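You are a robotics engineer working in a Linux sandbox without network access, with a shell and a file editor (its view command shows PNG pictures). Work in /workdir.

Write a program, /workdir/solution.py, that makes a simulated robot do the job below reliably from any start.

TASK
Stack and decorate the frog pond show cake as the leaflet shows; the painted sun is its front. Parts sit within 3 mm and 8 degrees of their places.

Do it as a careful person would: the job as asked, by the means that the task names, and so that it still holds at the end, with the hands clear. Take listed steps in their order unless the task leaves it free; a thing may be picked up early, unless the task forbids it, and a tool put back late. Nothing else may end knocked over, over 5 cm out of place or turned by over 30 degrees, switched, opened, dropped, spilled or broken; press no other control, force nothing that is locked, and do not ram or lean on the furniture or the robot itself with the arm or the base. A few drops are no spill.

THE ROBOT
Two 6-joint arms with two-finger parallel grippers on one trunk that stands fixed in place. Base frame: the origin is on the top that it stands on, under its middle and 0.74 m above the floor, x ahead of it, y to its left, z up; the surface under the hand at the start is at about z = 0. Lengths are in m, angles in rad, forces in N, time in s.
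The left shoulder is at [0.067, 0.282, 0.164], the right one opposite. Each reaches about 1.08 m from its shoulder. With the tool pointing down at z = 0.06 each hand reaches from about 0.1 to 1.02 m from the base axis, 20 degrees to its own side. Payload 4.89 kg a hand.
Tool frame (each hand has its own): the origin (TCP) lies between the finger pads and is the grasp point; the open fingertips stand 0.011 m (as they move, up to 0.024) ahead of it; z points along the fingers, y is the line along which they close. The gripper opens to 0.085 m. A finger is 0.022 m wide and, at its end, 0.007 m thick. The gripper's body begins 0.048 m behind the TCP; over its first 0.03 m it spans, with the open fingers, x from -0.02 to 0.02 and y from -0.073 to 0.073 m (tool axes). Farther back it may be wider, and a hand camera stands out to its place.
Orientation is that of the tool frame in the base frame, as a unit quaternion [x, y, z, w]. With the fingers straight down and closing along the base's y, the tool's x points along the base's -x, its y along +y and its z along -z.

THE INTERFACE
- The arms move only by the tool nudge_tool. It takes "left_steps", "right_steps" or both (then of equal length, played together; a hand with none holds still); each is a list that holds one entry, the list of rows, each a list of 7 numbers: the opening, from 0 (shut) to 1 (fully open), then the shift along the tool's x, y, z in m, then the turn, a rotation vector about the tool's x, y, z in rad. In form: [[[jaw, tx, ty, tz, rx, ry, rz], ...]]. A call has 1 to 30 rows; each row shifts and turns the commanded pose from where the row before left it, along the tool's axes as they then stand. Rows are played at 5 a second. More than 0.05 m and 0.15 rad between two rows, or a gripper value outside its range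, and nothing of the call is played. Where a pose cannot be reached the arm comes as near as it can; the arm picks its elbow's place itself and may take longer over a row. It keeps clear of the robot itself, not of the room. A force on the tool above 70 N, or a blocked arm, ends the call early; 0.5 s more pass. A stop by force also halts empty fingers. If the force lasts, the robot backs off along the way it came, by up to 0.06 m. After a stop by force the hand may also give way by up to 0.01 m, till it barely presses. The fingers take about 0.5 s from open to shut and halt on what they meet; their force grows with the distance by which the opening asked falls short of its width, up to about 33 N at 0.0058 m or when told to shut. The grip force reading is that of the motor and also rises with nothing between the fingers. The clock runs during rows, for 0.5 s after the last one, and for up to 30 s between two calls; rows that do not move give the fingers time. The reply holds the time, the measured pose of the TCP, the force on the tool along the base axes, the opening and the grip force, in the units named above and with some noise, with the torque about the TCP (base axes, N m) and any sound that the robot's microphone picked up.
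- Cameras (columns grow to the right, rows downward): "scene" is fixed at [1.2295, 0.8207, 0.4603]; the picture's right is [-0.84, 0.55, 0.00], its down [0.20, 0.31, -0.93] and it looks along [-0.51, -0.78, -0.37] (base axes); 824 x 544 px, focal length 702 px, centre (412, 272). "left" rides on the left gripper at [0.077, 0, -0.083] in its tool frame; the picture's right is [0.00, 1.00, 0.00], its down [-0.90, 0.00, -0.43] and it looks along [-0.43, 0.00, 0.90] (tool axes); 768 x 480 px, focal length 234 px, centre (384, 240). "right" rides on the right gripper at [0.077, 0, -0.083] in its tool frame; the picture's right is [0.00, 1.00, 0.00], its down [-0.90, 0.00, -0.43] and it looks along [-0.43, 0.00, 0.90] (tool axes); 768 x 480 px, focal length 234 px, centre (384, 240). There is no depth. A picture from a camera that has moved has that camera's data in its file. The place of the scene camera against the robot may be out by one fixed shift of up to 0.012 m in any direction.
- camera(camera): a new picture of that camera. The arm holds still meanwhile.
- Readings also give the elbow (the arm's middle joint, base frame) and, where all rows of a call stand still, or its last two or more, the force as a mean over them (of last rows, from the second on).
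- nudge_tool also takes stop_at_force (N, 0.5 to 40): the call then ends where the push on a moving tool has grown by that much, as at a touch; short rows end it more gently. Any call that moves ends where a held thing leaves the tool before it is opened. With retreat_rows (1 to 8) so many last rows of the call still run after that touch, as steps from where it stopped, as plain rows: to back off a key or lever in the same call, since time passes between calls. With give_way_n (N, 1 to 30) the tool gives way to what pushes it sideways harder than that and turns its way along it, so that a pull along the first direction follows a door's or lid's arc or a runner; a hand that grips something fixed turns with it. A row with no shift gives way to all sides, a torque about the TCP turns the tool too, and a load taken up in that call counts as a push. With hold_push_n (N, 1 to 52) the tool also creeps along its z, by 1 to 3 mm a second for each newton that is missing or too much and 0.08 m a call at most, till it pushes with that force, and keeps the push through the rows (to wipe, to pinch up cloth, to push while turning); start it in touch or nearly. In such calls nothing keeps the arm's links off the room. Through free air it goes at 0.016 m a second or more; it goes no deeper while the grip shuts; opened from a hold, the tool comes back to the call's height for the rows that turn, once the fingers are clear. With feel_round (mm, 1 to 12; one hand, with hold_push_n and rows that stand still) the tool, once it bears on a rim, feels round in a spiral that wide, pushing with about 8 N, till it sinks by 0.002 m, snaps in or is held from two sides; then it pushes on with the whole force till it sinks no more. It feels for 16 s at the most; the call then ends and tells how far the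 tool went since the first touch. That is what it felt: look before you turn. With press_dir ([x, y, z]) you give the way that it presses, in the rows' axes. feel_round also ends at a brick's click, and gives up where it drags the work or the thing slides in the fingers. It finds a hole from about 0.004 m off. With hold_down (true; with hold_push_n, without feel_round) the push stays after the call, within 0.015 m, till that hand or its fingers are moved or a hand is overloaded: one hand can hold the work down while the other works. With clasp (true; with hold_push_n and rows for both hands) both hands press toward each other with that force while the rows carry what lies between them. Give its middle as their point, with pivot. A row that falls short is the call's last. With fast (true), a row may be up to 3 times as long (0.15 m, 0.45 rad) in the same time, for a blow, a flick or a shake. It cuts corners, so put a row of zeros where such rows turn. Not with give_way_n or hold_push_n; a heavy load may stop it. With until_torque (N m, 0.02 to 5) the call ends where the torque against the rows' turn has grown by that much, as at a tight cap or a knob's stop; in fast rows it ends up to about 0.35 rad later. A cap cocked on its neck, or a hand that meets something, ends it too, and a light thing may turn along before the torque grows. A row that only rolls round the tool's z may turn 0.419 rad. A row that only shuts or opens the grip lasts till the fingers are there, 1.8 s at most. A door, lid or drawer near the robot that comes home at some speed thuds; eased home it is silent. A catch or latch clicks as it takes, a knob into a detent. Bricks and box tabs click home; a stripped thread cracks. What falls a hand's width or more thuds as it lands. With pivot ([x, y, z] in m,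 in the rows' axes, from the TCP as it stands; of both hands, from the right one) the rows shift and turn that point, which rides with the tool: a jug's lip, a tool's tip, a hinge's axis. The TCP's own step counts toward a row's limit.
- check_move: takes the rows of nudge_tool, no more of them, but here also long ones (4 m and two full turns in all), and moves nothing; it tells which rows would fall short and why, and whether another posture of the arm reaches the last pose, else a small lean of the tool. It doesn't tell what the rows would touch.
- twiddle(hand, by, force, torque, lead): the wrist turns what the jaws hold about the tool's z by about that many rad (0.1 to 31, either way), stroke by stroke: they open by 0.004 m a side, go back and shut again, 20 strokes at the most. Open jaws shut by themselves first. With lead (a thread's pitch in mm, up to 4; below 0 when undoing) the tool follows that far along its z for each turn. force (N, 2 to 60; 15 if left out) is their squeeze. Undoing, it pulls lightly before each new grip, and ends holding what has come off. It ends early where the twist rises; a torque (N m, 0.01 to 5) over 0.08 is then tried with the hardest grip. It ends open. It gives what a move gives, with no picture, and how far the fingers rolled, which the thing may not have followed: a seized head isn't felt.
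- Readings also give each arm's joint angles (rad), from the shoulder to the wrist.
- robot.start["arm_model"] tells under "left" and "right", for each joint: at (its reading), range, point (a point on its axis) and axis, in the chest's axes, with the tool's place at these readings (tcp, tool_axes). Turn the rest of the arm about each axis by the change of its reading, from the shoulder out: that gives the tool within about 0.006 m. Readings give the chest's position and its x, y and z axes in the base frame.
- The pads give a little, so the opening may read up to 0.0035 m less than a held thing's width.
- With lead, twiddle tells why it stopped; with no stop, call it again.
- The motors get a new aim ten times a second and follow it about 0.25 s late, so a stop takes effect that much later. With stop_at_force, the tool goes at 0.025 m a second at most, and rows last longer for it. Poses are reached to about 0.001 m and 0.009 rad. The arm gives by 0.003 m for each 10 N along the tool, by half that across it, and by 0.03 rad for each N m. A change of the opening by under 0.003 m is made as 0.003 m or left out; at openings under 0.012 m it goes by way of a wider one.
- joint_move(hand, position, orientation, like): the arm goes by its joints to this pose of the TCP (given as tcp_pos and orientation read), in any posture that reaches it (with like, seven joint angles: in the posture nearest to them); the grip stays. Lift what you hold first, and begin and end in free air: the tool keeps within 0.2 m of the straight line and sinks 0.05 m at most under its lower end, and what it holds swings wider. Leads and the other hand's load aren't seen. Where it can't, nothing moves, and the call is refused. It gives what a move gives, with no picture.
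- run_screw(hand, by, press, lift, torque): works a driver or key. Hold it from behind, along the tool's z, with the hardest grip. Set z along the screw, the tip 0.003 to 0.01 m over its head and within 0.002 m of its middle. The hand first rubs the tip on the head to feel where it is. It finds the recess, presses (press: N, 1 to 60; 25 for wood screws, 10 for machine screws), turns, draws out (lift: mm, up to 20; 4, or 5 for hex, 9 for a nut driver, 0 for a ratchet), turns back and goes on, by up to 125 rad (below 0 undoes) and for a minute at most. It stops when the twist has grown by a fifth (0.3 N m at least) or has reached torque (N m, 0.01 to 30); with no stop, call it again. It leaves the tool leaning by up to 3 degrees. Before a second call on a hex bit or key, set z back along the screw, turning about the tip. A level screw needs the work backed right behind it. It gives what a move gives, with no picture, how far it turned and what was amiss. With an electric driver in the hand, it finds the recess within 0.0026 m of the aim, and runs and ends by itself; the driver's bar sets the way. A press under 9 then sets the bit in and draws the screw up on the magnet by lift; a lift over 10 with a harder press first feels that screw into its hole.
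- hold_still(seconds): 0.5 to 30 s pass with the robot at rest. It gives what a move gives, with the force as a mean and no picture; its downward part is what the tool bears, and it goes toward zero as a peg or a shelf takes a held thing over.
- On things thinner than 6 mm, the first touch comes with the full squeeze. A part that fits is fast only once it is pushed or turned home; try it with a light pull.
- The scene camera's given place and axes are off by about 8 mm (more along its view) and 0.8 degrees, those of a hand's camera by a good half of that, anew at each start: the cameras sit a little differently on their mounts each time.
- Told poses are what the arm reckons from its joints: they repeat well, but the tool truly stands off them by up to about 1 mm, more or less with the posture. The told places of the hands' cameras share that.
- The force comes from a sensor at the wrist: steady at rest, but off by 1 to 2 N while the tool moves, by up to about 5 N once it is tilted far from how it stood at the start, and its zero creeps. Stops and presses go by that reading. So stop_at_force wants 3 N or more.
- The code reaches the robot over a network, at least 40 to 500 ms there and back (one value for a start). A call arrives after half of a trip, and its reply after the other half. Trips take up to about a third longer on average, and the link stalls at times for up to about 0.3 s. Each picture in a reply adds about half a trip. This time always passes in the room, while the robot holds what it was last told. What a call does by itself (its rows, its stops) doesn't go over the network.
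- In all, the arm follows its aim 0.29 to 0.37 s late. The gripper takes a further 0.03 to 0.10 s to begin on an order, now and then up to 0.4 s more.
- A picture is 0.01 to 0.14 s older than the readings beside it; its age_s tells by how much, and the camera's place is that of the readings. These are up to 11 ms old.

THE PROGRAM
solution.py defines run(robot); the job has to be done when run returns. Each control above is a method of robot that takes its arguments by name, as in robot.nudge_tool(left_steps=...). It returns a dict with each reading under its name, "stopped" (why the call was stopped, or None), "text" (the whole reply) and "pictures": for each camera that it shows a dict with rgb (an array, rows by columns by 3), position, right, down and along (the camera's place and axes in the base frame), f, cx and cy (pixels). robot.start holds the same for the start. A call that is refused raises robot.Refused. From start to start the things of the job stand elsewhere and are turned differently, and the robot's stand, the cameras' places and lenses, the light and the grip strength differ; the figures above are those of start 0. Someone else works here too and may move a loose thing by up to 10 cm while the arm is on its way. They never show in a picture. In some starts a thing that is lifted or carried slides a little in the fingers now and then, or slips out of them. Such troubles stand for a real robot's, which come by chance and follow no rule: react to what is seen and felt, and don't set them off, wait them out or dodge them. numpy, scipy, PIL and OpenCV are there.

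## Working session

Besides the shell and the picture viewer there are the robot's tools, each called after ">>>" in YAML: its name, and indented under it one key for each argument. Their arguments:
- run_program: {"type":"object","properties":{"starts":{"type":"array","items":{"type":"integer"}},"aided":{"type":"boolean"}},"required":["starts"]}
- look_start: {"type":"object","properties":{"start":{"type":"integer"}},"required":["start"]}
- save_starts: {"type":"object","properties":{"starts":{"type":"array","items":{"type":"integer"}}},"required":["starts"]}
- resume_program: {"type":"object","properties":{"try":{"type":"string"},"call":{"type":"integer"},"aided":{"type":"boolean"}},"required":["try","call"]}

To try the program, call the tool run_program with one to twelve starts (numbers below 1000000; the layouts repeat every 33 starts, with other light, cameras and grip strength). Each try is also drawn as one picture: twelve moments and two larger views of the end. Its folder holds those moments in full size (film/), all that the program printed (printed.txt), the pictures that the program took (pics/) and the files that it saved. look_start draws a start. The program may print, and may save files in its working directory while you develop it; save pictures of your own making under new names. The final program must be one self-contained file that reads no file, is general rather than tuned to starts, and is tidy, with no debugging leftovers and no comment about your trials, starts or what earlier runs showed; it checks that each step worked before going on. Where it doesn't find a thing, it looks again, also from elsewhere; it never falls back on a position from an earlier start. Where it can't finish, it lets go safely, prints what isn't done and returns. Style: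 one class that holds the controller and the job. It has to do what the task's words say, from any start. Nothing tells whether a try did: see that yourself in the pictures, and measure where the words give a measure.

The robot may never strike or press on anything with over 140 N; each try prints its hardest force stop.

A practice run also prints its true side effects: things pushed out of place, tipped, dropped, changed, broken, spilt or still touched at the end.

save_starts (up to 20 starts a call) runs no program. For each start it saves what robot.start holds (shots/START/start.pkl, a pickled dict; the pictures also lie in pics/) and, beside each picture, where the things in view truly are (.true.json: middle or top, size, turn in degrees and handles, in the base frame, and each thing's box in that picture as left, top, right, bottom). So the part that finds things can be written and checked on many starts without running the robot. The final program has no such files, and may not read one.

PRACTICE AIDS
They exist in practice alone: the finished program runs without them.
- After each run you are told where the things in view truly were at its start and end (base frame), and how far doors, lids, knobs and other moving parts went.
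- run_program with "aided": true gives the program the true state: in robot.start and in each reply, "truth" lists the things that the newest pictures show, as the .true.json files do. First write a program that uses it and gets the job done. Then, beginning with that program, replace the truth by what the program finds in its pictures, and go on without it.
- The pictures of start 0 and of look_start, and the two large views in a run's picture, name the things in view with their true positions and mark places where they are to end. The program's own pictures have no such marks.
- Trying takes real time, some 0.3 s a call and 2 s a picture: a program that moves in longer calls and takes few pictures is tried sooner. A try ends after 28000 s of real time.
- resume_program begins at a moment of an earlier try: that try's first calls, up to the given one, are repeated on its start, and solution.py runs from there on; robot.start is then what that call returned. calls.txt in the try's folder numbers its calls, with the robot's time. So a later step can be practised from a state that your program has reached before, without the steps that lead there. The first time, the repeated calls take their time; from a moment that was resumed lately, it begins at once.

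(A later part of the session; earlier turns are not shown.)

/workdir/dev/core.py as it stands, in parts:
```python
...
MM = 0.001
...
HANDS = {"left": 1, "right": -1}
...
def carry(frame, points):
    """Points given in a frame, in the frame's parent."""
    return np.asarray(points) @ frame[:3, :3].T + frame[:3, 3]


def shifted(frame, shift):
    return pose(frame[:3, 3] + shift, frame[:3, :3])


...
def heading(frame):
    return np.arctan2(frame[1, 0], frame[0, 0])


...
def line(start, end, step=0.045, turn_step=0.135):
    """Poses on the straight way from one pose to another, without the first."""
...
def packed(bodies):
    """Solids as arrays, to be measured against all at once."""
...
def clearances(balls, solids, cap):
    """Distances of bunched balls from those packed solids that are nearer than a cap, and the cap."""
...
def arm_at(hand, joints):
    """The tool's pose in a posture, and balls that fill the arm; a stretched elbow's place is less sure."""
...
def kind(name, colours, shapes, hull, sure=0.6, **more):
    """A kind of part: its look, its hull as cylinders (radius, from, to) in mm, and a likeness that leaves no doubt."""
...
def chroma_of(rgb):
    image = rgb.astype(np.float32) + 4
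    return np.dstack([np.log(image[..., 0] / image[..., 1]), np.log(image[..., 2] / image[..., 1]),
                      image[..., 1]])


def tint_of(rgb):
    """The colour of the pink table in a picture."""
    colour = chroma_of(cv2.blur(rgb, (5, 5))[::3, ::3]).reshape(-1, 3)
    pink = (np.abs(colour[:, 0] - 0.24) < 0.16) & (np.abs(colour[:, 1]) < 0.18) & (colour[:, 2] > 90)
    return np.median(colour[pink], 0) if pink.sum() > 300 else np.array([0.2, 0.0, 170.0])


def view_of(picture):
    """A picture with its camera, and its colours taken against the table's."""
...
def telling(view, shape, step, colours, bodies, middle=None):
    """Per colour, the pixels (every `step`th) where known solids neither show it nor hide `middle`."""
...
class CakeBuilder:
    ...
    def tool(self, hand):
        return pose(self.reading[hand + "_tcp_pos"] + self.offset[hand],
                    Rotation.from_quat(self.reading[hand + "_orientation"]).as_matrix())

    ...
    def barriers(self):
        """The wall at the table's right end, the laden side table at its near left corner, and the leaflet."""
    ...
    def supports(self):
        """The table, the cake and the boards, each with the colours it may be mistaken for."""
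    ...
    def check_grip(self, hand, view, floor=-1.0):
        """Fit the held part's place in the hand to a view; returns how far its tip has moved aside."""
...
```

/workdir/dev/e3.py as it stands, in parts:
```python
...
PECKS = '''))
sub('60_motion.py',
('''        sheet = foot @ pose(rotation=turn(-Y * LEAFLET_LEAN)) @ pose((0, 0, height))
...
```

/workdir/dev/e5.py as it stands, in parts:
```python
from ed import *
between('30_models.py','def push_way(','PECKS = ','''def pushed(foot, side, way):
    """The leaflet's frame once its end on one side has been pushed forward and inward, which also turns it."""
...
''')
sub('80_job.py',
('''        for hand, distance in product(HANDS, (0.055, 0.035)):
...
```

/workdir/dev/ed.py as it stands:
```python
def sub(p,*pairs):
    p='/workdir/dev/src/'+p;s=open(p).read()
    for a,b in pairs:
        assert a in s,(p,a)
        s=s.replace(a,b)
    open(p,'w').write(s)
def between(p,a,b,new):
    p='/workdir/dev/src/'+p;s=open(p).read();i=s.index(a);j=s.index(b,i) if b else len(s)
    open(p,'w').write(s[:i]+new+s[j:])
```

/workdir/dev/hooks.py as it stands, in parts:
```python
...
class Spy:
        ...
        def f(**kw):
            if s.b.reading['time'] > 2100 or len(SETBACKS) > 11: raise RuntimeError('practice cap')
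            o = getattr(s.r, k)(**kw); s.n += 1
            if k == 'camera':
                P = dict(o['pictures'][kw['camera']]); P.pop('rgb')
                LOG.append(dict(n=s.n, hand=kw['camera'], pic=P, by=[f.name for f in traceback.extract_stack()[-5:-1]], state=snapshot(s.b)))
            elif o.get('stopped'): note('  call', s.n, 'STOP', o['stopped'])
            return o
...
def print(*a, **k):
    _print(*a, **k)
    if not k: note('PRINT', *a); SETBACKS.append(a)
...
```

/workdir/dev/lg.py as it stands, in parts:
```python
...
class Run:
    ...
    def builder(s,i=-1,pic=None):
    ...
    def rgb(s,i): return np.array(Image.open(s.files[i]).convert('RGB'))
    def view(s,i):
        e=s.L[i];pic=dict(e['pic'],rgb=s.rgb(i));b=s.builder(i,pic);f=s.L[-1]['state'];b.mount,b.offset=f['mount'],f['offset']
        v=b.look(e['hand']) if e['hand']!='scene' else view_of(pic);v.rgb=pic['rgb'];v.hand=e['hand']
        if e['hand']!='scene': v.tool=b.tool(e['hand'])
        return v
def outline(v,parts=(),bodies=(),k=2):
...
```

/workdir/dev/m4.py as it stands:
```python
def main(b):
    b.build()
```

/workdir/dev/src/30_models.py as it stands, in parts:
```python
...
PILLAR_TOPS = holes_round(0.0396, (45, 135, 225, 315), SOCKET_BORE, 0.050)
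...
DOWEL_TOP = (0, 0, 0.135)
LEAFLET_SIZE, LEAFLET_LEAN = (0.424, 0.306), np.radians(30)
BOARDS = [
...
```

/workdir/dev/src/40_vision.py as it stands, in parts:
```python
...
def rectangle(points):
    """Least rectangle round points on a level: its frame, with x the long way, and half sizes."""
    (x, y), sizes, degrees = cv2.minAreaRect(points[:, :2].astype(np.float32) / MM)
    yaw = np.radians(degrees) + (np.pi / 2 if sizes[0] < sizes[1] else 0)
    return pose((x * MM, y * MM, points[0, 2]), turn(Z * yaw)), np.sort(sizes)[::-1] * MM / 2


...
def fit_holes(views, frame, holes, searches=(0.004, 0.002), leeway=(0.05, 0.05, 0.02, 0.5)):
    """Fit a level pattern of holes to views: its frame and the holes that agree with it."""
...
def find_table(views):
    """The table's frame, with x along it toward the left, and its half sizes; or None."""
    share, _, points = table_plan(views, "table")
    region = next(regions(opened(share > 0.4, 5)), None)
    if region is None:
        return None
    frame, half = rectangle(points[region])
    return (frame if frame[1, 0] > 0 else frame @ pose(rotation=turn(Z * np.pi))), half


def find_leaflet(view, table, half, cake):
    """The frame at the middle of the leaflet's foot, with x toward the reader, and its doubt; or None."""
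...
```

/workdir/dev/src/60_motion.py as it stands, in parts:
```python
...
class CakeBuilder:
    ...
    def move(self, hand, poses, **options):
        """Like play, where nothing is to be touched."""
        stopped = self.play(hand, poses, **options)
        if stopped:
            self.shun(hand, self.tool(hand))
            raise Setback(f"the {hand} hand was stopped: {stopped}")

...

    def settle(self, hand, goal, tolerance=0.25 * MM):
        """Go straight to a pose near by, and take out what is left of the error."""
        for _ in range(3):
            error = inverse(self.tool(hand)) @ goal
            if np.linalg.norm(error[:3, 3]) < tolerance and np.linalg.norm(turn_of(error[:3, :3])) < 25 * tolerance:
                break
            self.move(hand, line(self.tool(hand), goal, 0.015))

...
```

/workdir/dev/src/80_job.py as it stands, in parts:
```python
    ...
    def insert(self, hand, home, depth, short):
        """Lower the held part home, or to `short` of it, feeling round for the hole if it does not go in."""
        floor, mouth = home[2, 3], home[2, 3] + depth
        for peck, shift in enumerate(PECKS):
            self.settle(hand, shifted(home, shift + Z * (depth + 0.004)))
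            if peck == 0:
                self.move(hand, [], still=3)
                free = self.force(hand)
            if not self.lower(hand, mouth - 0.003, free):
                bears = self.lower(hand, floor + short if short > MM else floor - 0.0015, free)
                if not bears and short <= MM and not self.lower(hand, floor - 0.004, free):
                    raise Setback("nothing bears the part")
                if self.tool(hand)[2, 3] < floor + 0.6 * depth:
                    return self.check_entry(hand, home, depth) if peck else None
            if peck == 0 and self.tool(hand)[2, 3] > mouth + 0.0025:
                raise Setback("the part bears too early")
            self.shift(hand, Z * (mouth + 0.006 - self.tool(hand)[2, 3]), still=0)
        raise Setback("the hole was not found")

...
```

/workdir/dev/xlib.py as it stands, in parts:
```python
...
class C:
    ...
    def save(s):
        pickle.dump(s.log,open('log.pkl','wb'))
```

```bash
cd /workdir/dev; cat > d1.py <<'E'
from lg import *
r=Run(sys.argv[1])
ims=[]
for i in map(int,sys.argv[2:]):
    v=r.view(i);b=r.builder(i);h=v.hand;p=b.held[h]
    ps=[]
    if p: p.frame=v.tool@p.in_hand; ps=[p]
    im=outline(v,ps,k=1)[:, 134:634].copy()
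    ims.append(im); print(i,h,r.L[i]['by'][-3:-1],v.tool[:3,3],tint_of(v.rgb),p and p.kind.name)
while len(ims)%3: ims.append(ims[0]*0)
Image.fromarray(np.vstack([np.hstack(ims[k:k+3]) for k in range(0,len(ims),3)])).resize((1260,len(ims)//3*403)).save('/workdir/v/a.png')
E
python d1.py 018_start55 38 40 45 94 98 101; python - <<'E'
from lg import *
r=Run('018_start55');print(r.L[-1]['state']['mount']['right'],r.L[-1]['state']['offset'])
E
```

```text
38 right ['deliver', 'put'] [0.7125 0.0941 0.1992] [  0.1319  -0.0809 183.    ] pillar
40 right ['deliver', 'put'] [0.7137 0.0934 0.1977] [  0.2558  -0.0712 163.    ] pillar
45 right ['deliver', 'put'] [0.7698 0.0895 0.1974] [  0.1166  -0.0896 162.    ] pillar
94 right ['aim_from_aside', 'look_at'] [0.7715 0.0791 0.334 ] [  0.0976  -0.0726 166.    ] middle tier
98 right ['deliver', 'put'] [0.7426 0.0606 0.2659] [  0.1236  -0.0839 181.    ] middle tier
101 right ['deliver', 'put'] [0.743  0.0611 0.2829] [  0.1246  -0.0837 170.    ] middle tier
[[ 1.      0.0015 -0.0015  0.0018]
 [-0.0014  1.      0.0021 -0.0012]
 [ 0.0015 -0.0021  1.      0.0053]
 [ 0.      0.      0.      1.    ]] {'left': array([0.    , 0.    , 0.0005]), 'right': array([0.0002, 0.0004, 0.0006])}
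```

View /workdir/v/a.png

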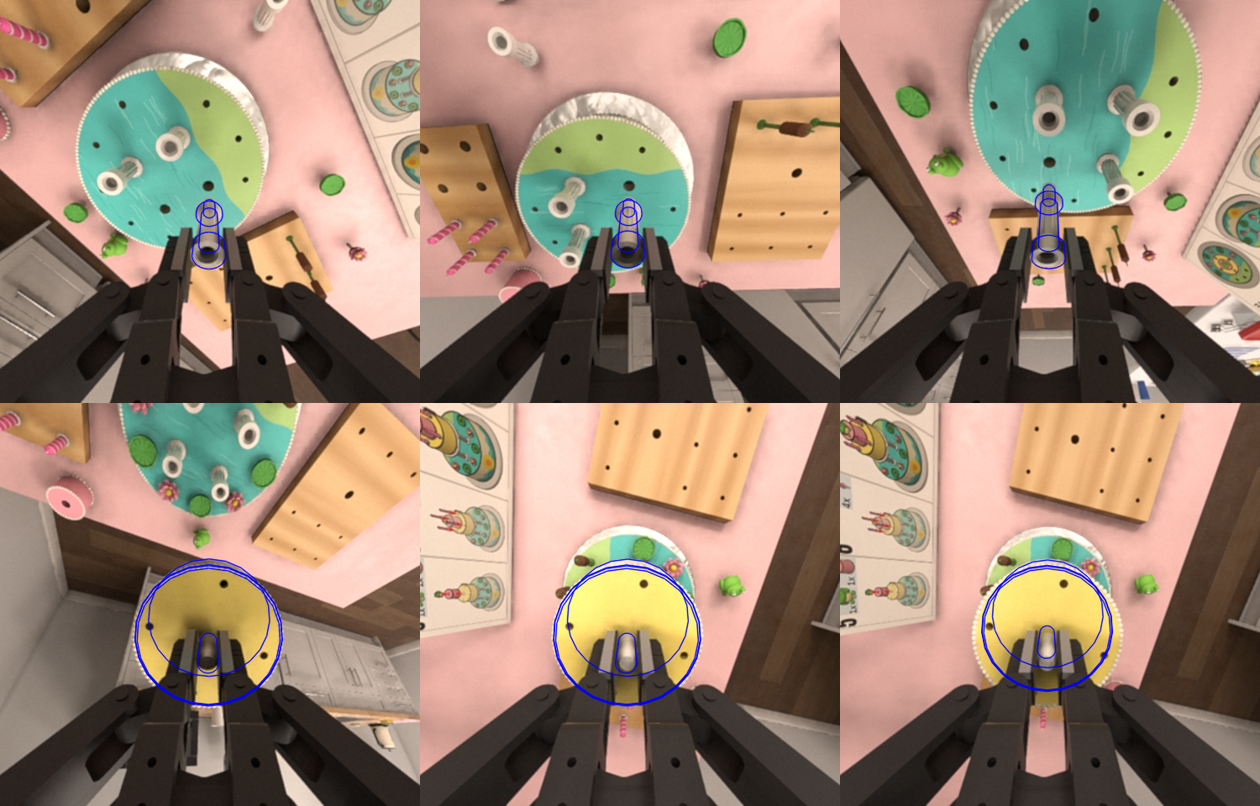

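```bash
cd /workdir/dev; cat > d7.py <<'E'
from lg import *
import warnings; warnings.simplefilter('ignore')
out={}
for name in sorted(glob.glob('/workdir/runs/01[1578]_*')):
    r=Run(name.split('/')[-1]);f=r.builder();
    if f.leaflet is None: continue
    I=[i for i,e in enumerate(r.L) if e['hand'] in HANDS]
    for h in HANDS:
        rows=[]
        J=[i for i in I if r.L[i]['hand']==h]
        for i in J[:2]+J[2::4]:
            e=r.L[i];rgb=r.rgb(i);pic=dict(e['pic'],rgb=rgb)
            v=view_of(pic);b=r.builder(i) if e['state']['leaflet'] is not None and e['state']['parts'] else f
            bodies=b.bodies()
            for o in bodies: o.colours=('table',)
            bodies[5].colours=()
            m=telling(v,rgb.shape,8,('table',),bodies)[...,0]
            c=chroma_of(cv2.blur(rgb,(5,5)))[4::8,4::8];m&=c[...,2]>70
            clip=rgb[4::8,4::8,0]>250
            rows.append((i,m.sum(),(m&clip).sum()/max(m.sum(),1),*np.median(c[m],0),*np.median(c[m&~clip],0),*tint_of(rgb)))
        R=np.array(rows);out[name,h]=R;R=R[R[:,1]>200]
        print(name[-7:],h[0],'true R %.2f..%.2f'%(R[:,3].min(),R[:,3].max()),'uncl %.2f..%.2f'%(np.nanmin(R[:,6]),np.nanmax(R[:,6])),'B %.2f..%.2f'%(R[:,4].min(),R[:,4].max()),'clip %.2f'%R[:,2].max(),'err %.2f'%np.abs(R[:,9]-R[:,3]).max(),end='\n' if h=='right' else ' | ')
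pickle.dump(out,open('tints.pkl','wb'))
E
time python d7.py
```

```text
start34 l true R 0.22..0.25 uncl 0.22..0.25 B -0.04..-0.03 clip 0.00 err 0.02 | start34 r true R 0.19..0.22 uncl 0.19..0.22 B -0.05..-0.04 clip 0.11 err 0.00
start35 l true R 0.18..0.20 uncl 0.18..0.20 B -0.02..-0.02 clip 0.03 err 0.01 | start35 r true R 0.16..0.18 uncl 0.16..0.18 B 0.00..0.01 clip 0.21 err 0.00
start36 l true R 0.18..0.22 uncl 0.20..0.22 B -0.01..0.00 clip 0.64 err 0.01 | start36 r true R 0.19..0.21 uncl 0.19..0.21 B -0.03..-0.03 clip 0.03 err 0.00
start37 l true R 0.20..0.22 uncl 0.20..0.22 B -0.04..-0.03 clip 0.04 err 0.00 | start37 r true R 0.17..0.19 uncl 0.17..0.19 B -0.03..-0.03 clip 0.00 err 0.00
start38 l true R 0.19..0.24 uncl 0.22..0.24 B -0.06..-0.05 clip 0.67 err 0.03 | start38 r true R 0.19..0.22 uncl 0.20..0.22 B -0.03..-0.02 clip 0.48 err 0.00
start39 l true R 0.18..0.20 uncl 0.18..0.20 B -0.01..-0.01 clip 0.00 err 0.00 | start39 r true R 0.16..0.18 uncl 0.16..0.18 B 0.01..0.01 clip 0.02 err 0.00
start40 l true R 0.20..0.23 uncl 0.22..0.23 B -0.05..-0.04 clip 0.66 err 0.00 | start40 r true R 0.18..0.21 uncl 0.19..0.21 B -0.03..-0.03 clip 0.32 err 0.00
start41 l true R 0.16..0.18 uncl 0.16..0.18 B -0.01..0.00 clip 0.12 err 0.00 | start41 r true R 0.19..0.20 uncl 0.19..0.20 B -0.01..-0.01 clip 0.43 err 0.01
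start42 l true R 0.11..0.13 uncl 0.11..0.13 B 0.05..0.05 clip 0.00 err 0.02 | start42 r true R 0.20..0.22 uncl 0.20..0.22 B -0.03..-0.02 clip 0.35 err 0.01
start43 l true R 0.16..0.18 uncl 0.16..0.18 B -0.01..0.00 clip 0.00 err 0.01 | start43 r true R 0.18..0.20 uncl 0.18..0.20 B -0.03..-0.03 clip 0.33 err 0.00
start44 l true R 0.17..0.19 uncl 0.17..0.19 B -0.01..-0.01 clip 0.01 err 0.00 | start44 r true R 0.07..0.09 uncl 0.07..0.09 B 0.06..0.07 clip 0.00 err 0.03
start45 l true R 0.18..0.19 uncl 0.18..0.19 B -0.03..-0.03 clip 0.20 err 0.01 | start45 r true R 0.14..0.16 uncl 0.14..0.16 B 0.00..0.00 clip 0.03 err 0.00
start46 l true R 0.23..0.25 uncl 0.23..0.25 B -0.06..-0.05 clip 0.19 err 0.02 | start46 r true R 0.20..0.22 uncl 0.20..0.22 B -0.03..-0.03 clip 0.10 err 0.00
start47 l true R 0.17..0.20 uncl 0.17..0.20 B -0.01..-0.01 clip 0.00 err 0.01 | start47 r true R 0.15..0.19 uncl 0.15..0.19 B -0.02..-0.01 clip 0.39 err 0.00
start48 l true R 0.18..0.21 uncl 0.18..0.21 B -0.01..-0.00 clip 0.65 err 0.00 | start48 r true R 0.15..0.19 uncl 0.19..0.20 B 0.01..0.01 clip 0.47 err 0.02
start49 l true R 0.20..0.23 uncl 0.20..0.23 B -0.06..-0.05 clip 0.25 err 0.00 | start49 r true R 0.18..0.20 uncl 0.19..0.20 B -0.02..-0.02 clip 0.26 err 0.00
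start50 l true R 0.19..0.21 uncl 0.19..0.21 B -0.05..-0.04 clip 0.20 err 0.00 | start50 r true R 0.20..0.23 uncl 0.22..0.23 B -0.05..-0.04 clip 0.37 err 0.01
start51 l true R 0.21..0.24 uncl 0.22..0.24 B -0.04..-0.03 clip 0.38 err 0.01 | start51 r true R 0.19..0.21 uncl 0.19..0.21 B -0.03..-0.02 clip 0.04 err 0.00
start52 l true R 0.18..0.20 uncl 0.18..0.20 B -0.01..-0.01 clip 0.00 err 0.01 | start52 r true R 0.18..0.19 uncl 0.18..0.19 B -0.02..-0.01 clip 0.00 err 0.00
start57 l true R 0.20..0.22 uncl 0.20..0.22 B -0.05..-0.04 clip 0.05 err 0.01 | start57 r true R 0.18..0.21 uncl 0.18..0.21 B -0.03..-0.02 clip 0.30 err 0.01
start60 l true R 0.14..0.17 uncl 0.14..0.17 B -0.01..0.01 clip 0.01 err 0.01 | start60 r true R 0.18..0.20 uncl 0.18..0.20 B -0.03..-0.02 clip 0.00 err 0.00
start67 l true R 0.11..0.14 uncl 0.11..0.14 B 0.02..0.03 clip 0.16 err 0.00 | start67 r true R 0.17..0.20 uncl 0.17..0.20 B -0.01..-0.00 clip 0.42 err 0.00
start73 l true R 0.17..0.20 uncl 0.17..0.20 B -0.01..-0.01 clip 0.03 err 0.01 | start73 r true R 0.18..0.21 uncl 0.19..0.21 B -0.02..-0.01 clip 0.23 err 0.00
start53 l true R 0.18..0.20 uncl 0.18..0.20 B -0.01..0.00 clip 0.48 err 0.00 | start53 r true R 0.17..0.18 uncl 0.17..0.18 B 0.01..0.01 clip 0.24 err 0.00
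start54 l true R 0.16..0.19 uncl 0.16..0.19 B -0.01..0.00 clip 0.10 err 0.00 | start54 r true R 0.14..0.17 uncl 0.15..0.17 B 0.02..0.02 clip 0.54 err 0.02
start55 l true R 0.10..0.20 uncl 0.10..0.20 B -0.03..-0.02 clip 0.22 err 0.10 | start55 r true R 0.20..0.28 uncl 0.24..0.28 B -0.08..-0.07 clip 0.35 err 0.14
start56 l true R 0.17..0.22 uncl 0.19..0.22 B -0.02..-0.02 clip 0.52 err 0.01 | start56 r true R 0.19..0.22 uncl 0.19..0.22 B -0.02..-0.01 clip 0.41 err 0.01
start58 l true R 0.18..0.20 uncl 0.18..0.20 B -0.04..-0.03 clip 0.00 err 0.01 | start58 r true R 0.18..0.20 uncl 0.18..0.20 B -0.03..-0.03 clip 0.03 err 0.00
start59 l true R 0.19..0.22 uncl 0.19..0.22 B -0.06..-0.05 clip 0.07 err 0.01 | start59 r true R 0.20..0.22 uncl 0.20..0.22 B -0.06..-0.05 clip 0.00 err 0.00
real	0m52.937s
user	0m46.345s
sys	0m1.812s
```

```bash
cd /workdir/dev; python - <<'E'
from ed import *
between('40_vision.py','def tint_of','def view_of','''def tint_of(rgb):
    """The colour of the pink table in a picture; warm or cold light leaves its purple share alone."""
    colour = chroma_of(cv2.blur(rgb, (5, 5))[::3, ::3]).reshape(-1, 3)
    purple = 0.75 * colour[:, 0] + colour[:, 1]
    pink = (np.abs(purple - 0.14) < 0.08) & (np.abs(colour[:, 0] - 0.18) < 0.2) & (colour[:, 2] > 90)
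    return np.median(colour[pink], 0) if pink.sum() > 300 else np.array([0.19, -0.02, 170.0])


''')
E
sh mk.sh m4.py; sed -n '/^def tint_of/,/^def matte/p' core.py | head -14; cat > d8.py <<'E'
from lg import *
out=pickle.load(open('tints.pkl','rb'));res=[]
for (name,h),R in out.items():
    r=Run(name.split('/')[-1]);R=R[R[:,1]>200]
    e=np.array([tint_of(r.rgb(int(row[0])))[:2]-row[3:5] for row in R]);res.append((np.abs(e).max().round(3),name[-7:],h))
print(sorted(res)[-8:])
r=Run('018_start55')
for i in range(101,len(r.L)): 
    e=r.L[i];print(i,e['n'],e.get('by',[])[-3:],e['state']['reading']['right_tcp_pos'],e['state']['reading']['right_joint angles'])
b=r.builder()
for j in b.mishaps['right'][-7:]:
    tool,arm=arm_at('right',j)
    c=[(float(round(clearances(arm,packed([o]),0.05).min(),4)),k) for k,o in enumerate(b.bodies())]
    print(j,tool[:3,3],tool[:3,2],sorted(c)[:2])
E
python d8.py; tail -22 ../runs/018_start55/calls.txt | tr '\n' ';'; ls ../runs/018_start55/film
```

```text
def tint_of(rgb):
    """The colour of the pink table in a picture; warm or cold light leaves its purple share alone."""
    colour = chroma_of(cv2.blur(rgb, (5, 5))[::3, ::3]).reshape(-1, 3)
    purple = 0.75 * colour[:, 0] + colour[:, 1]
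    pink = (np.abs(purple - 0.14) < 0.08) & (np.abs(colour[:, 0] - 0.18) < 0.2) & (colour[:, 2] > 90)
    return np.median(colour[pink], 0) if pink.sum() > 300 else np.array([0.19, -0.02, 170.0])


def view_of(picture):
    """A picture with its camera, and its colours taken against the table's."""
    left, _, right = np.linalg.svd(np.column_stack([picture[axis] for axis in ("right", "down", "along")]))
    frame = pose(picture["position"], left @ right)
    tint, colour = tint_of(picture["rgb"]), chroma_of(picture["rgb"])
    colour[..., :2] -= tint[:2]
[(np.float64(0.01), 'start57', 'right'), (np.float64(0.013), 'start73', 'left'), (np.float64(0.016), 'start48', 'right'), (np.float64(0.023), 'start38', 'right'), (np.float64(0.028), 'start38', 'left'), (np.float64(0.032), 'start56', 'left'), (np.float64(0.057), 'start55', 'right'), (np.float64(0.102), 'start55', 'left')]
101 434 ['deliver', 'put', 'look'] [0.7428, 0.0607, 0.2823] [0.375, 0.838, 0.0, 0.571, 1.447, 1.311, 1.717]
102 442 ['search_again', 'look_at', 'look'] [0.6621, -0.3239, 0.1773] [-0.065, 0.316, 0.0, 1.646, 1.963, 1.569, -0.592]
103 444 ['search_again', 'look_at', 'look'] [0.6611, -0.3333, 0.1765] [-0.079, 0.311, 0.0, 1.653, 1.965, 1.574, 0.89]
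104 446 ['pick', 'watch', 'look'] [0.6715, -0.3127, 0.1658] [-0.044, 0.351, 0.0, 1.627, 1.977, 1.571, -0.871]
105 448 ['pick', 'watch', 'look'] [0.6616, -0.3155, 0.131] [0.044, 0.442, 0.0, 1.581, 1.904, 1.803, -1.082]
106 458 ['search_again', 'look_at', 'look'] [0.6615, -0.3248, 0.1772] [-0.065, 0.314, 0.0, 1.648, 1.962, 1.574, -0.592]
107 460 ['search_again', 'look_at', 'look'] [0.6591, -0.335, 0.177] [-0.082, 0.307, 0.0, 1.656, 1.962, 1.569, 0.887]
108 462 ['pick', 'watch', 'look'] [0.6684, -0.3093, 0.1655] [-0.04, 0.347, 0.0, 1.632, 1.977, 1.567, -0.86]
109 466 ['pick', 'watch', 'look'] [0.6709, -0.3536, 0.1264] [-0.112, 0.38, 0.0, 1.696, 2.072, 1.573, 0.857]
110 470 ['pick', 'watch', 'look'] [0.6855, -0.3298, 0.1264] [-0.07, 0.415, 0.0, 1.648, 2.065, 1.573, 0.002]
111 471 [] [0.6416, -0.3195, 0.1583] [-0.147, 0.257, 0.0, 1.801, 2.086, 1.361, 1.389]
[-0.1129  0.484   1.5951  0.2219  0.0968  0.3997] [ 0.6587 -0.3295  0.0925] [-0.2068  0.1207 -0.9709] [(0.05, 0), (0.05, 1)]
[-0.1702  0.2696  1.8759 -0.0976  0.21   -1.1295] [ 0.6479 -0.3339  0.1348] [ 0.1293  0.1893 -0.9734] [(0.05, 0), (0.05, 1)]
[ 0.0162  0.3603  1.925  -0.2013 -0.1945  0.7828] [ 0.6499 -0.3232  0.0922] [ 0.1993 -0.1901 -0.9613] [(0.05, 0), (0.05, 1)]
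[-0.156   0.3027  1.7067  0.0675  0.1701  1.0811] [ 0.6456 -0.335   0.1585] [-0.0394  0.1775 -0.9833] [(0.05, 0), (0.05, 1)]
[ 0.0421  0.4094  1.7924 -0.0417 -0.2585 -1.7324] [ 0.6518 -0.3229  0.093 ] [ 0.051  -0.2537 -0.9659] [(0.05, 0), (0.05, 1)]
[-0.1446  0.256   1.7986 -0.0279  0.2069  1.3907] [ 0.6418 -0.3191  0.1589] [ 0.0566  0.1993 -0.9783] [(0.05, 0), (0.05, 1)]
[-0.1816  0.3518  1.8777 -0.0383  0.259   1.7194] [ 0.6514 -0.3293  0.0931] [ 0.0827  0.2452 -0.9659] [(0.05, 0), (0.05, 1)]
450 905.1 s nudge_tool;451 906.6 s nudge_tool;452 907.9 s nudge_tool;453 909.3 s nudge_tool;454 911.0 s nudge_tool;455 912.6 s nudge_tool;456 914.1 s nudge_tool;457 916.7 s nudge_tool;458 916.8 s camera;459 920.4 s nudge_tool;460 920.5 s camera;461 925.5 s nudge_tool;462 925.6 s camera;463 927.9 s nudge_tool;464 929.4 s nudge_tool;465 934.7 s nudge_tool;466 934.8 s camera;467 937.5 s nudge_tool;468 939.1 s nudge_tool;469 943.0 s nudge_tool;470 943.0 s camera;471 948.3 s nudge_tool;00_0s.png
01_28s.png
02_59s.png
03_117s.png
04_204s.png
05_255s.png
06_336s.png
07_416s.png
08_516s.png
09_647s.png
10_795s.png
11_948s.png
```

```bash
cd /workdir/dev; cat > d9.py <<'E'
from lg import *
for n in ('018_start55','018_start56','018_start54','018_start53','018_start58','018_start59'):
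    b=Run(n).builder();t=b.table
    print(n,t.frame[:2,3],np.degrees(heading(t.frame)).round(1),t.half,'right end',carry(t.frame,np.array([-t.half[0],0,0])),b.leaflet.frame[:2,3],round(b.leaflet.doubt,3))
r=Run('018_start55')
ims=[np.array(Image.open(r.dir+'/film/11_948s.png').convert('RGB'))]
v=r.view(110);ims.append(cv2.resize(outline(v,[],r.builder().barriers()+r.builder().supports()[:1],k=1),(640,400)))
Image.fromarray(np.hstack(ims)).save('/workdir/v/a.png')
E
python d9.py; cat src/70_survey.py | sed -n 1,95p
```

```text
018_start55 [ 0.783  -0.1215] 90.0 [0.7785 0.468 ] right end [ 0.783 -0.9    0.   ] [0.5128 0.1718] 0.002
018_start56 [0.675 0.054] 90.0 [0.6   0.351] right end [ 0.675 -0.546  0.   ] [ 0.5714 -0.0156] 0.002
018_start54 [0.6939 0.057 ] 89.7 [0.6019 0.3341] right end [ 0.6905 -0.5449  0.    ] [ 0.6007 -0.0463] 0.001
018_start53 [0.681 0.006] 90.0 [0.6   0.345] right end [ 0.681 -0.594  0.   ] [0.5699 0.0698] 0.002
018_start58 [0.573 0.057] 90.0 [0.6   0.351] right end [ 0.573 -0.543  0.   ] [0.4837 0.0906] 0.003
018_start59 [0.5075 0.0553] 90.2 [0.5993 0.317 ] right end [ 0.5094 -0.544   0.    ] [0.3689 0.1241] 0.003
    # ------------------------------------------------------------ getting to know the table

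    def rough_cake(self):
        """The cake's frame from the scene camera, or else from hands raised over the table."""
        frame = find_cake(view_of(self.robot.camera(camera="scene")["pictures"]["scene"]))
        for hand in HANDS:
            if frame is None:
                frame = find_cake(self.look(hand))
        if frame is None:
            raise Setback("the cake is not to be seen")
        return frame

    def overview(self, hand, shift):
        """A view of the whole table from above the leaflet."""
        position = self.cake.frame[:3, 3] * (1, 0, 0) + (-0.17, HANDS[hand] * 0.15, 0.41) + shift
        self.travel(hand, pose(np.maximum(position, (0.4, -1, 0)), pointing_down(0)))
        return self.look(hand)

    def find_surroundings(self, views):
        """Place the table, with the wall at its right end, and the leaflet."""
        table = find_table(views)
        leaflets = list(filter(None, (find_leaflet(view, *table, self.cake.frame) for view in views))) if table else []
        if leaflets:
            self.table = Record(frame=table[0], half=table[1])
            self.leaflet = min(leaflets, key=lambda leaflet: leaflet.doubt)
            self.leaflet.home = self.leaflet.frame

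    def cake_holes_in(self, views):
        """The cake's holes in those of some views that show the cake where the latest one does."""
        fits = [fit for fit in (cake_in(view, heading(self.cake.frame)) for view in views) if len(fit[1]) >= 6]
        if fits:
            self.cake.frame = pose((*fits[-1][0][:2, 3], CAKE_TOP), fits[-1][0][:3, :3])
        return [item for frame, found in fits if np.linalg.norm((frame - self.cake.frame)[:2, 3]) < 0.018 for item in found]

    def calibrate(self, hand, views):
        """Find a camera's error on its mount from the cake's holes; returns these and more views."""
        known = self.cake.frame[:3, 3] if any(offset.any() for offset in self.offset.values()) else None
        angles = [(0, -0.3 * Y), (1.4, 0.2 * X), (-1.4, -0.2 * X)]
        for twist, tilt in angles:
            views = views + self.look_at(hand, self.cake.frame[:3, 3], yaws=(twist,), tilt=tilt, distance=0.17)
        views = views + self.look_round(hand)
        for twist, tilt in angles + [(0, 0.1 * X), (0.7, -0.2 * Y), (-0.7, -0.2 * Y), (1.8, -0.2 * Y)]:
            found = self.cake_holes_in(views)
            turns = [heading(view.told) for view, _, _ in found]
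            if len(found) >= 40 and np.ptp(np.unwrap(turns)) > 1.5:
                mount, frame, miss = fit_mount(found, self.cake.frame)
                if miss < 0.35 and np.linalg.norm(turn_of(mount[:3, :3])) < 0.04:
                    break
                for view in views:
                    view.frame = view.told
            views = views + self.look_at(hand, self.cake.frame[:3, 3], yaws=(twist,), tilt=tilt, distance=0.17)
        else:
            raise Setback(f"the {hand} camera could not be calibrated")
        agrees = known is not None and np.linalg.norm((known - frame[:3, 3])[:2]) < 0.005
        self.offset[hand] = known - frame[:3, 3] if agrees else Z * (CAKE_TOP - frame[2, 3])
        self.mount[hand], self.cake.frame = mount, shifted(frame, self.offset[hand])
        for view in views:
            view.told = shifted(view.told, self.offset[hand])
            view.frame = view.told @ mount
        return views

    def look_round(self, hand):
        return [view for point, yaws in self.lookouts(hand)[:3] for view in self.look_at(hand, point, yaws=yaws, distance=0.27)]

    def lookouts(self, hand):
        """Points of the table for a hand to look at, with the hand's turn for each."""
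        side = HANDS[hand]
        spots = [(-0.14, 0.3, 0), (0.14, 0.3, 0), (0.2, 0.1, 1.2), (-0.17, 0.1, 1.2), (0.2, 0.36, -1.2),
                 (0, 0.42, 1.2), (-0.25, 0.38, 0.8), (0, 0.18, -1.2)]
        return [(self.cake.frame[:3, 3] * (1, 0, 0) + (x, side * y, 0.02),
                 (side * yaw, side * yaw + 0.6, side * yaw - 0.6, -side * yaw)) for x, y, yaw in spots]

    def survey(self):
        """Calibrate both cameras and find everything on the table."""
        for hand in HANDS:
            tool = self.tool(hand)
            self.move(hand, [shifted(tool, Z * (0.42 - tool[2, 3]))], still=0)
        self.cake = Record(frame=self.rough_cake())
        views, overviews = [], []
        for hand in HANDS:
            own = []
            for shift in ((0, 0, 0), (-0.06, -0.08 * HANDS[hand], 0.03), (0.06, 0.08 * HANDS[hand], 0.03)):
                own.append(self.overview(hand, shift))
                if views:
                    break
                frame, found = cake_in(own[-1])
                if len(found) >= 3:
                    self.cake.frame = pose((*frame[:2, 3], CAKE_TOP), frame[:3, :3])
                    self.find_surroundings(own)
                if self.leaflet is not None:
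                    break
            else:
                raise Setback("the table or the leaflet is not to be seen")
            views, overviews = views + self.calibrate(hand, own), overviews + own
            self.find_surroundings(overviews)
```

View /workdir/v/a.png

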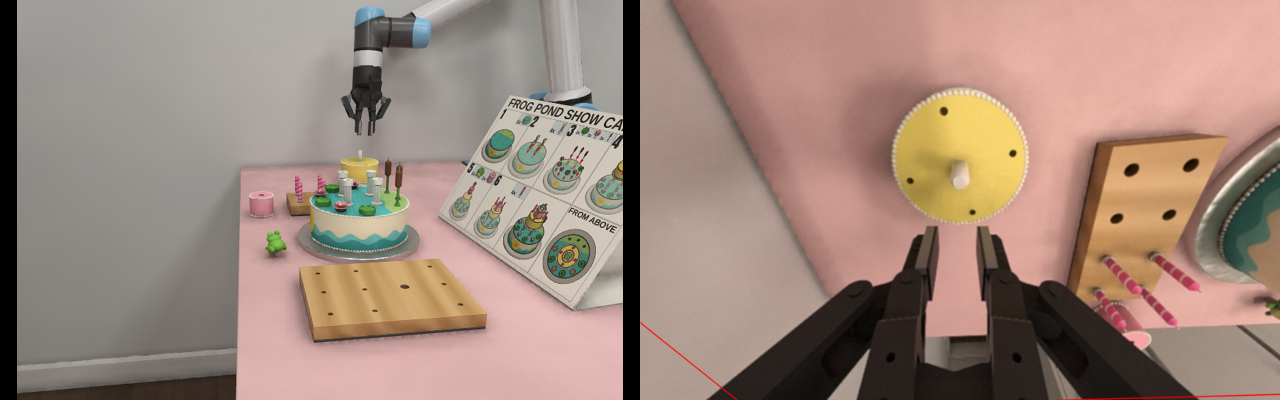

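```bash
cd /workdir/dev; python - <<'E'
from ed import *
sub('40_vision.py',("""    frame, half = rectangle(points[region])
    return (frame if""","""    frame, half = rectangle(points[region])
    if 2 * half[0] > TABLE_LENGTH + 0.05:
        return None
    return (frame if"""))
sub('30_models.py',("LEAFLET_SIZE, LEAFLET_LEAN = (0.424, 0.306), np.radians(30)","TABLE_LENGTH, LEAFLET_SIZE, LEAFLET_LEAN = 1.2, (0.424, 0.306), np.radians(30)"))
E
sh mk.sh m4.py; cat > d9.py <<'E'
from lg import *
for name in sorted(glob.glob('/workdir/runs/01[1578]_*')):
    r=Run(name.split('/')[-1])
    I=[i for i,e in enumerate(r.L[:25]) if e['hand'] and 'overview' in e['by']]
    vs=[r.view(i) for i in I]; a=find_table(vs[:1]); t=find_table(vs); b=r.builder()
    l=[find_leaflet(v,*t,b.cake.frame) for v in vs]
    print(name[-2:],a and a[1][0].round(3),t[1].round(3),[x and float(round(x.doubt,3)) for x in l],end=' | ')
r=Run('018_start55')
for i in (38,39,45,46,98):
    v=r.view(i);b=r.builder(i);p=b.held['right'];f0=p.in_hand.copy();b.check_grip('right',v);print(i,(p.in_hand-f0)[:3,3]*1e3,p.score)
for i in (94,95,96):
    v=r.view(i);b=r.builder(i);print(len(fit_holes([v],b.cake.frame,PILLAR_TOPS)[1]))
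E
python d9.py
```

```text
34 0.598 [0.6   0.297] [0.001, 0.003] | 35 0.6 [0.6   0.339] [0.002, 0.004] | 36 0.602 [0.602 0.35 ] [0.001, 0.003] | 37 0.598 [0.598 0.337] [0.001, 0.003] | 38 0.6 [0.601 0.333] [0.003, 0.041] | 39 0.598 [0.6   0.309] [0.003, 0.003] | 40 0.601 [0.602 0.339] [0.003, 0.005] | 41 0.6 [0.6   0.316] [0.003, 0.003] | 42 0.598 [0.605 0.339] [0.002, 0.003] | 43 0.598 [0.6   0.339] [0.003, 0.001] | 44 0.602 [0.602 0.315] [0.001, 0.003] | 45 0.6 [0.601 0.334] [0.002, 0.003] | 46 0.6 [0.6   0.349] [0.004, 0.016] | 47 0.6 [0.601 0.348] [0.003, 0.005] | 48 0.603 [0.603 0.34 ] [0.002, 0.042] | 49 0.598 [0.598 0.332] [0.003, 0.034] | 50 0.601 [0.601 0.312] [0.002, 0.034] | 51 0.595 [0.598 0.331] [0.003, 0.004] | 52 0.598 [0.598 0.333] [0.002, 0.002] | 57 0.6 [0.602 0.318] [0.002, 0.007] | 60 0.6 [0.602 0.324] [0.001, 0.001] | 67 0.6 [0.601 0.311] [0.002, 0.002] | 73 0.6 [0.6   0.328] [0.002, None] | 53 0.6 [0.6   0.345] [0.003, 0.002] | 54 0.601 [0.602 0.334] [0.004, 0.005] | 55 0.6 [0.6   0.332] [0.002, 0.004] | 56 0.597 [0.598 0.351] [0.003, 0.006] | 58 0.6 [0.6   0.351] [0.003, 0.004] | 59 0.598 [0.598 0.316] [0.002, 0.004] | 38 [ 0.001  -0.6169  1.0043] 0.91444236
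39 [ 0.002  -0.2835  0.8206] 0.93495697
45 [ 0.2395 -0.4469  0.897 ] 0.94289863
46 [-1.8626  0.5073 -6.9219] 0.8071738
98 [ 0.0123  0.3779 -0.0445] 0.9401155
3
3
3
```

```bash
cd /workdir/dev; grep -A6 "FORGET 167" ../runs/018_start54/notes.txt | cut -c1-120; grep "PICK.*lily pad" ../runs/018_start54/notes.txt | cut -c1-120; python - <<'E'
from ed import *
sub('60_motion.py',("""    def settle(self, hand, goal, tolerance=0.25 * MM):""","""    def settle(self, hand, goal, tolerance=0.25 * MM, **options):"""),
("self.move(hand, line(self.tool(hand), goal, 0.015))","self.move(hand, line(self.tool(hand), goal, 0.015), **options)"))
sub('80_job.py',("self.settle(hand, shifted(home, shift + Z * (depth + 0.004)))","self.settle(hand, shifted(home, shift + Z * (depth + 0.004)), stop_at_force=7)"))
E
sh mk.sh m4.py; grep -n "PECKS" -A2 src/[0-7]*.py | head; grep -n "^HOVER\|^LIFT\|HOVER.*=\|PICK_GAPS.*=" src/*.py | head -5; sed -n 95,200p src/70_survey.py
```

```text
FORGET 167 pic45 lily pad [748.8 492.6   0. ] 0.9
FORGET 167 pic45 lily pad [748.8 492.6   0. ] 0.9
PRINT setback: the lily pad is not where it was
SEARCH 172 pic47 missing [] t 433
CHOOSE left lily pad [753.3 570.   -0.3] 54.9 cost 1.99 cake cpu 80
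  refit True lily pad pic48 [752.9 568.9   1.5] 57.0 0.85
  refit True lily pad pic49 [753.  568.7   1.5] 57.0 0.88
PICK 172-180 pic49 left lily pad [753.  568.7   1.5] 57.0 sc 0.88 lean 0 spin 90 gap 29.9 Fz 0.5
PICK 141-152 pic41 left lily pad [806.7 451.3   0. ] 0.0 sc 0.91 lean 0 spin 90 gap 30.3 Fz -0.3
PICK 172-180 pic49 left lily pad [753.  568.7   1.5] 57.0 sc 0.88 lean 0 spin 90 gap 29.9 Fz 0.5
PICK 192-200 pic53 left lily pad [962.4  52.8   0. ] 0.0 sc 0.84 lean 45 spin 90 gap 30.3 Fz 0.2
src/30_models.py:254:PECKS = [np.zeros(3)] + [point for radius, count in ((0.0017, 6), (0.0033, 12)) for point in ring(radius, 0, count)]
src/30_models.py-255-
src/30_models.py-256-
src/30_models.py:182:HOVER, LIFT, LAY_HEIGHT, RELEASE_GAP = 0.04, 0.04, 0.004, 0.007
src/30_models.py:183:PICK_GAPS = 0.012, 0.006
            self.find_surroundings(overviews)
        if any(self.cake_strayed(view) for view in views):
            self.check_supports("right", self.look_at("right", self.cake.frame[:3, 3], distance=0.25))
            views = [view for view in views if not self.cake_strayed(view)]
            views += self.look_round("right") + self.look_round("left")
        spots = [(hand, *spot) for hand in HANDS for spot in self.lookouts(hand)[3:]]
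        for pattern in BOARDS:
            frame = find_board(views, pattern)
            for hand, point, yaws in spots:
                if frame is None:
                    views += self.look_at(hand, point, yaws=yaws, distance=0.27)
                    frame = find_board(views[-2:], pattern)
            if frame is not None:
                self.boards.append(Record(frame=frame, half=pattern.half, height=pattern.height, holes=pattern.holes))
        self.search(spots, views)

    def missing(self):
        """The kind of each part whose place is not known."""
        return [part_kind for part_kind, count in STOCK
                for _ in range(count - sum(part.kind is part_kind for part in self.parts))]

    def search(self, spots, views):
        """Find the missing parts in some views, looking closer at doubtful ones and on at further spots."""
        spots, checked = list(spots), []
        while True:
            self.discover(views)
            doubtful = [part for part in self.loose() if part.score < part.kind.sure and len(checked) < 8
                        and all(np.linalg.norm(carry(part.frame, part.kind.middle) - point) > 0.03 for point in checked)]
            if doubtful:
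                checked.append(carry(doubtful[0].frame, doubtful[0].kind.middle))
                for yaws in ((0.9, 0.4, 0), (-0.9, -0.4, 1.6)):
                    views = views + self.look_at(self.hands_for(checked[-1])[0], checked[-1], yaws=yaws, distance=0.19)
                self.forget(doubtful[0])
            elif self.missing() and spots:
                hand, point, yaws = min(spots, key=lambda spot: spot[0] != self.side_of(self.missing()[0]))
                spots = [spot for spot in spots if spot[1] is not point]
                views = views + self.look_at(hand, point, yaws=yaws, distance=0.27)
            else:
                break
        self.unseen = len(self.missing())

    def hands_for(self, point):
        """Both hands, the one on a point's side first."""
        return sorted(HANDS, key=lambda hand: -HANDS[hand] * point[1])

    def side_of(self, part_kind):
        """The hand on whose side a missing part is likelier: where it was last seen, or where its fellows are."""
        if self.last_seen is not None:
            return self.hands_for(self.last_seen)[0]
        return self.hands_for(sum((part.frame[:3, 3] for part in self.parts if part.kind is part_kind), np.zeros(3)))[0]

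    def search_again(self):
        """Look round the place where a part was last seen, then over the whole table."""
        point = self.cake.frame[:3, 3] if self.last_seen is None else self.last_seen
        hand = self.hands_for(point)[0]
        views = [view for yaws in ((0.6, 0, 1.2), (-0.9, -1.4, -0.4))
                 for view in self.look_at(hand, point, yaws=yaws, distance=0.27)]
        self.check_supports(hand, views[-1:])
        spots = [(hand, *spot) for hand in HANDS for spot in self.lookouts(hand)]
        self.search(sorted(spots, key=lambda spot: np.linalg.norm(spot[1] - point)),
                    [view for view in views if not self.cake_strayed(view)])

    def discover(self, views):
        """Add the missing parts that these views show, the clearest first."""
        unsure = []
        for colour in dict.fromkeys(colour for part_kind in self.missing() for colour in part_kind.signs):
            tried = []
            for point in blobs(views, colour, self.bodies()) if self.wanted(colour) else ():
                if self.wanted(colour) and self.in_the_open(point) and all(
                        np.linalg.norm(point - other) > 0.01 for other in tried):
                    tried.append(point)
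                    part = self.identify(views, point, colour)
                    if part and part.score > part.kind.sure:
                        self.adopt(part)
                    elif part and part.score > part.kind.likeness:
                        unsure.append(part)
        for part in sorted(unsure, key=lambda part: -part.score / part.kind.sure):
            self.adopt(part)

    def identify(self, views, point, colour):
        """The part that shows a colour at a point; if none of its kind is missing, it may oust a less likely one."""
        part = recognise(views, point, kinds_showing(colour), self.bodies(), self.ground)
        if part and all(part.kind is not part_kind for part_kind in self.missing()):
            rivals = [other for other in self.loose()
                      if other.kind is part.kind and max(other.score, part.kind.sure) < part.score - 0.03]
            if not rivals:
                return recognise(views, point, self.wanted(colour), self.bodies(), self.ground)
            self.forget(min(rivals, key=lambda other: other.score))
        return part

    def wanted(self, colour):
        """The missing kinds that can be spotted by a colour."""
        return [part_kind for part_kind in kinds_showing(colour) if any(part_kind is other for other in self.missing())]

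    def in_the_open(self, point):
        """Whether a point lies over the table and in nothing that is known."""
        return (min(distance_to(body, point) for body in self.bodies()) > MM
                and min(distance_to(body, point) for body in self.barriers()) > 0.012
                and (np.abs(carry(inverse(self.table.frame), point)[:2]) < self.table.half).all())

    def adopt(self, part):
        if any(part.kind is part_kind for part_kind in self.missing()) and self.in_the_open(
                carry(part.frame, Z * part.kind.seen_at)):
            self.parts.append(Record(**vars(part), placed=False))
```

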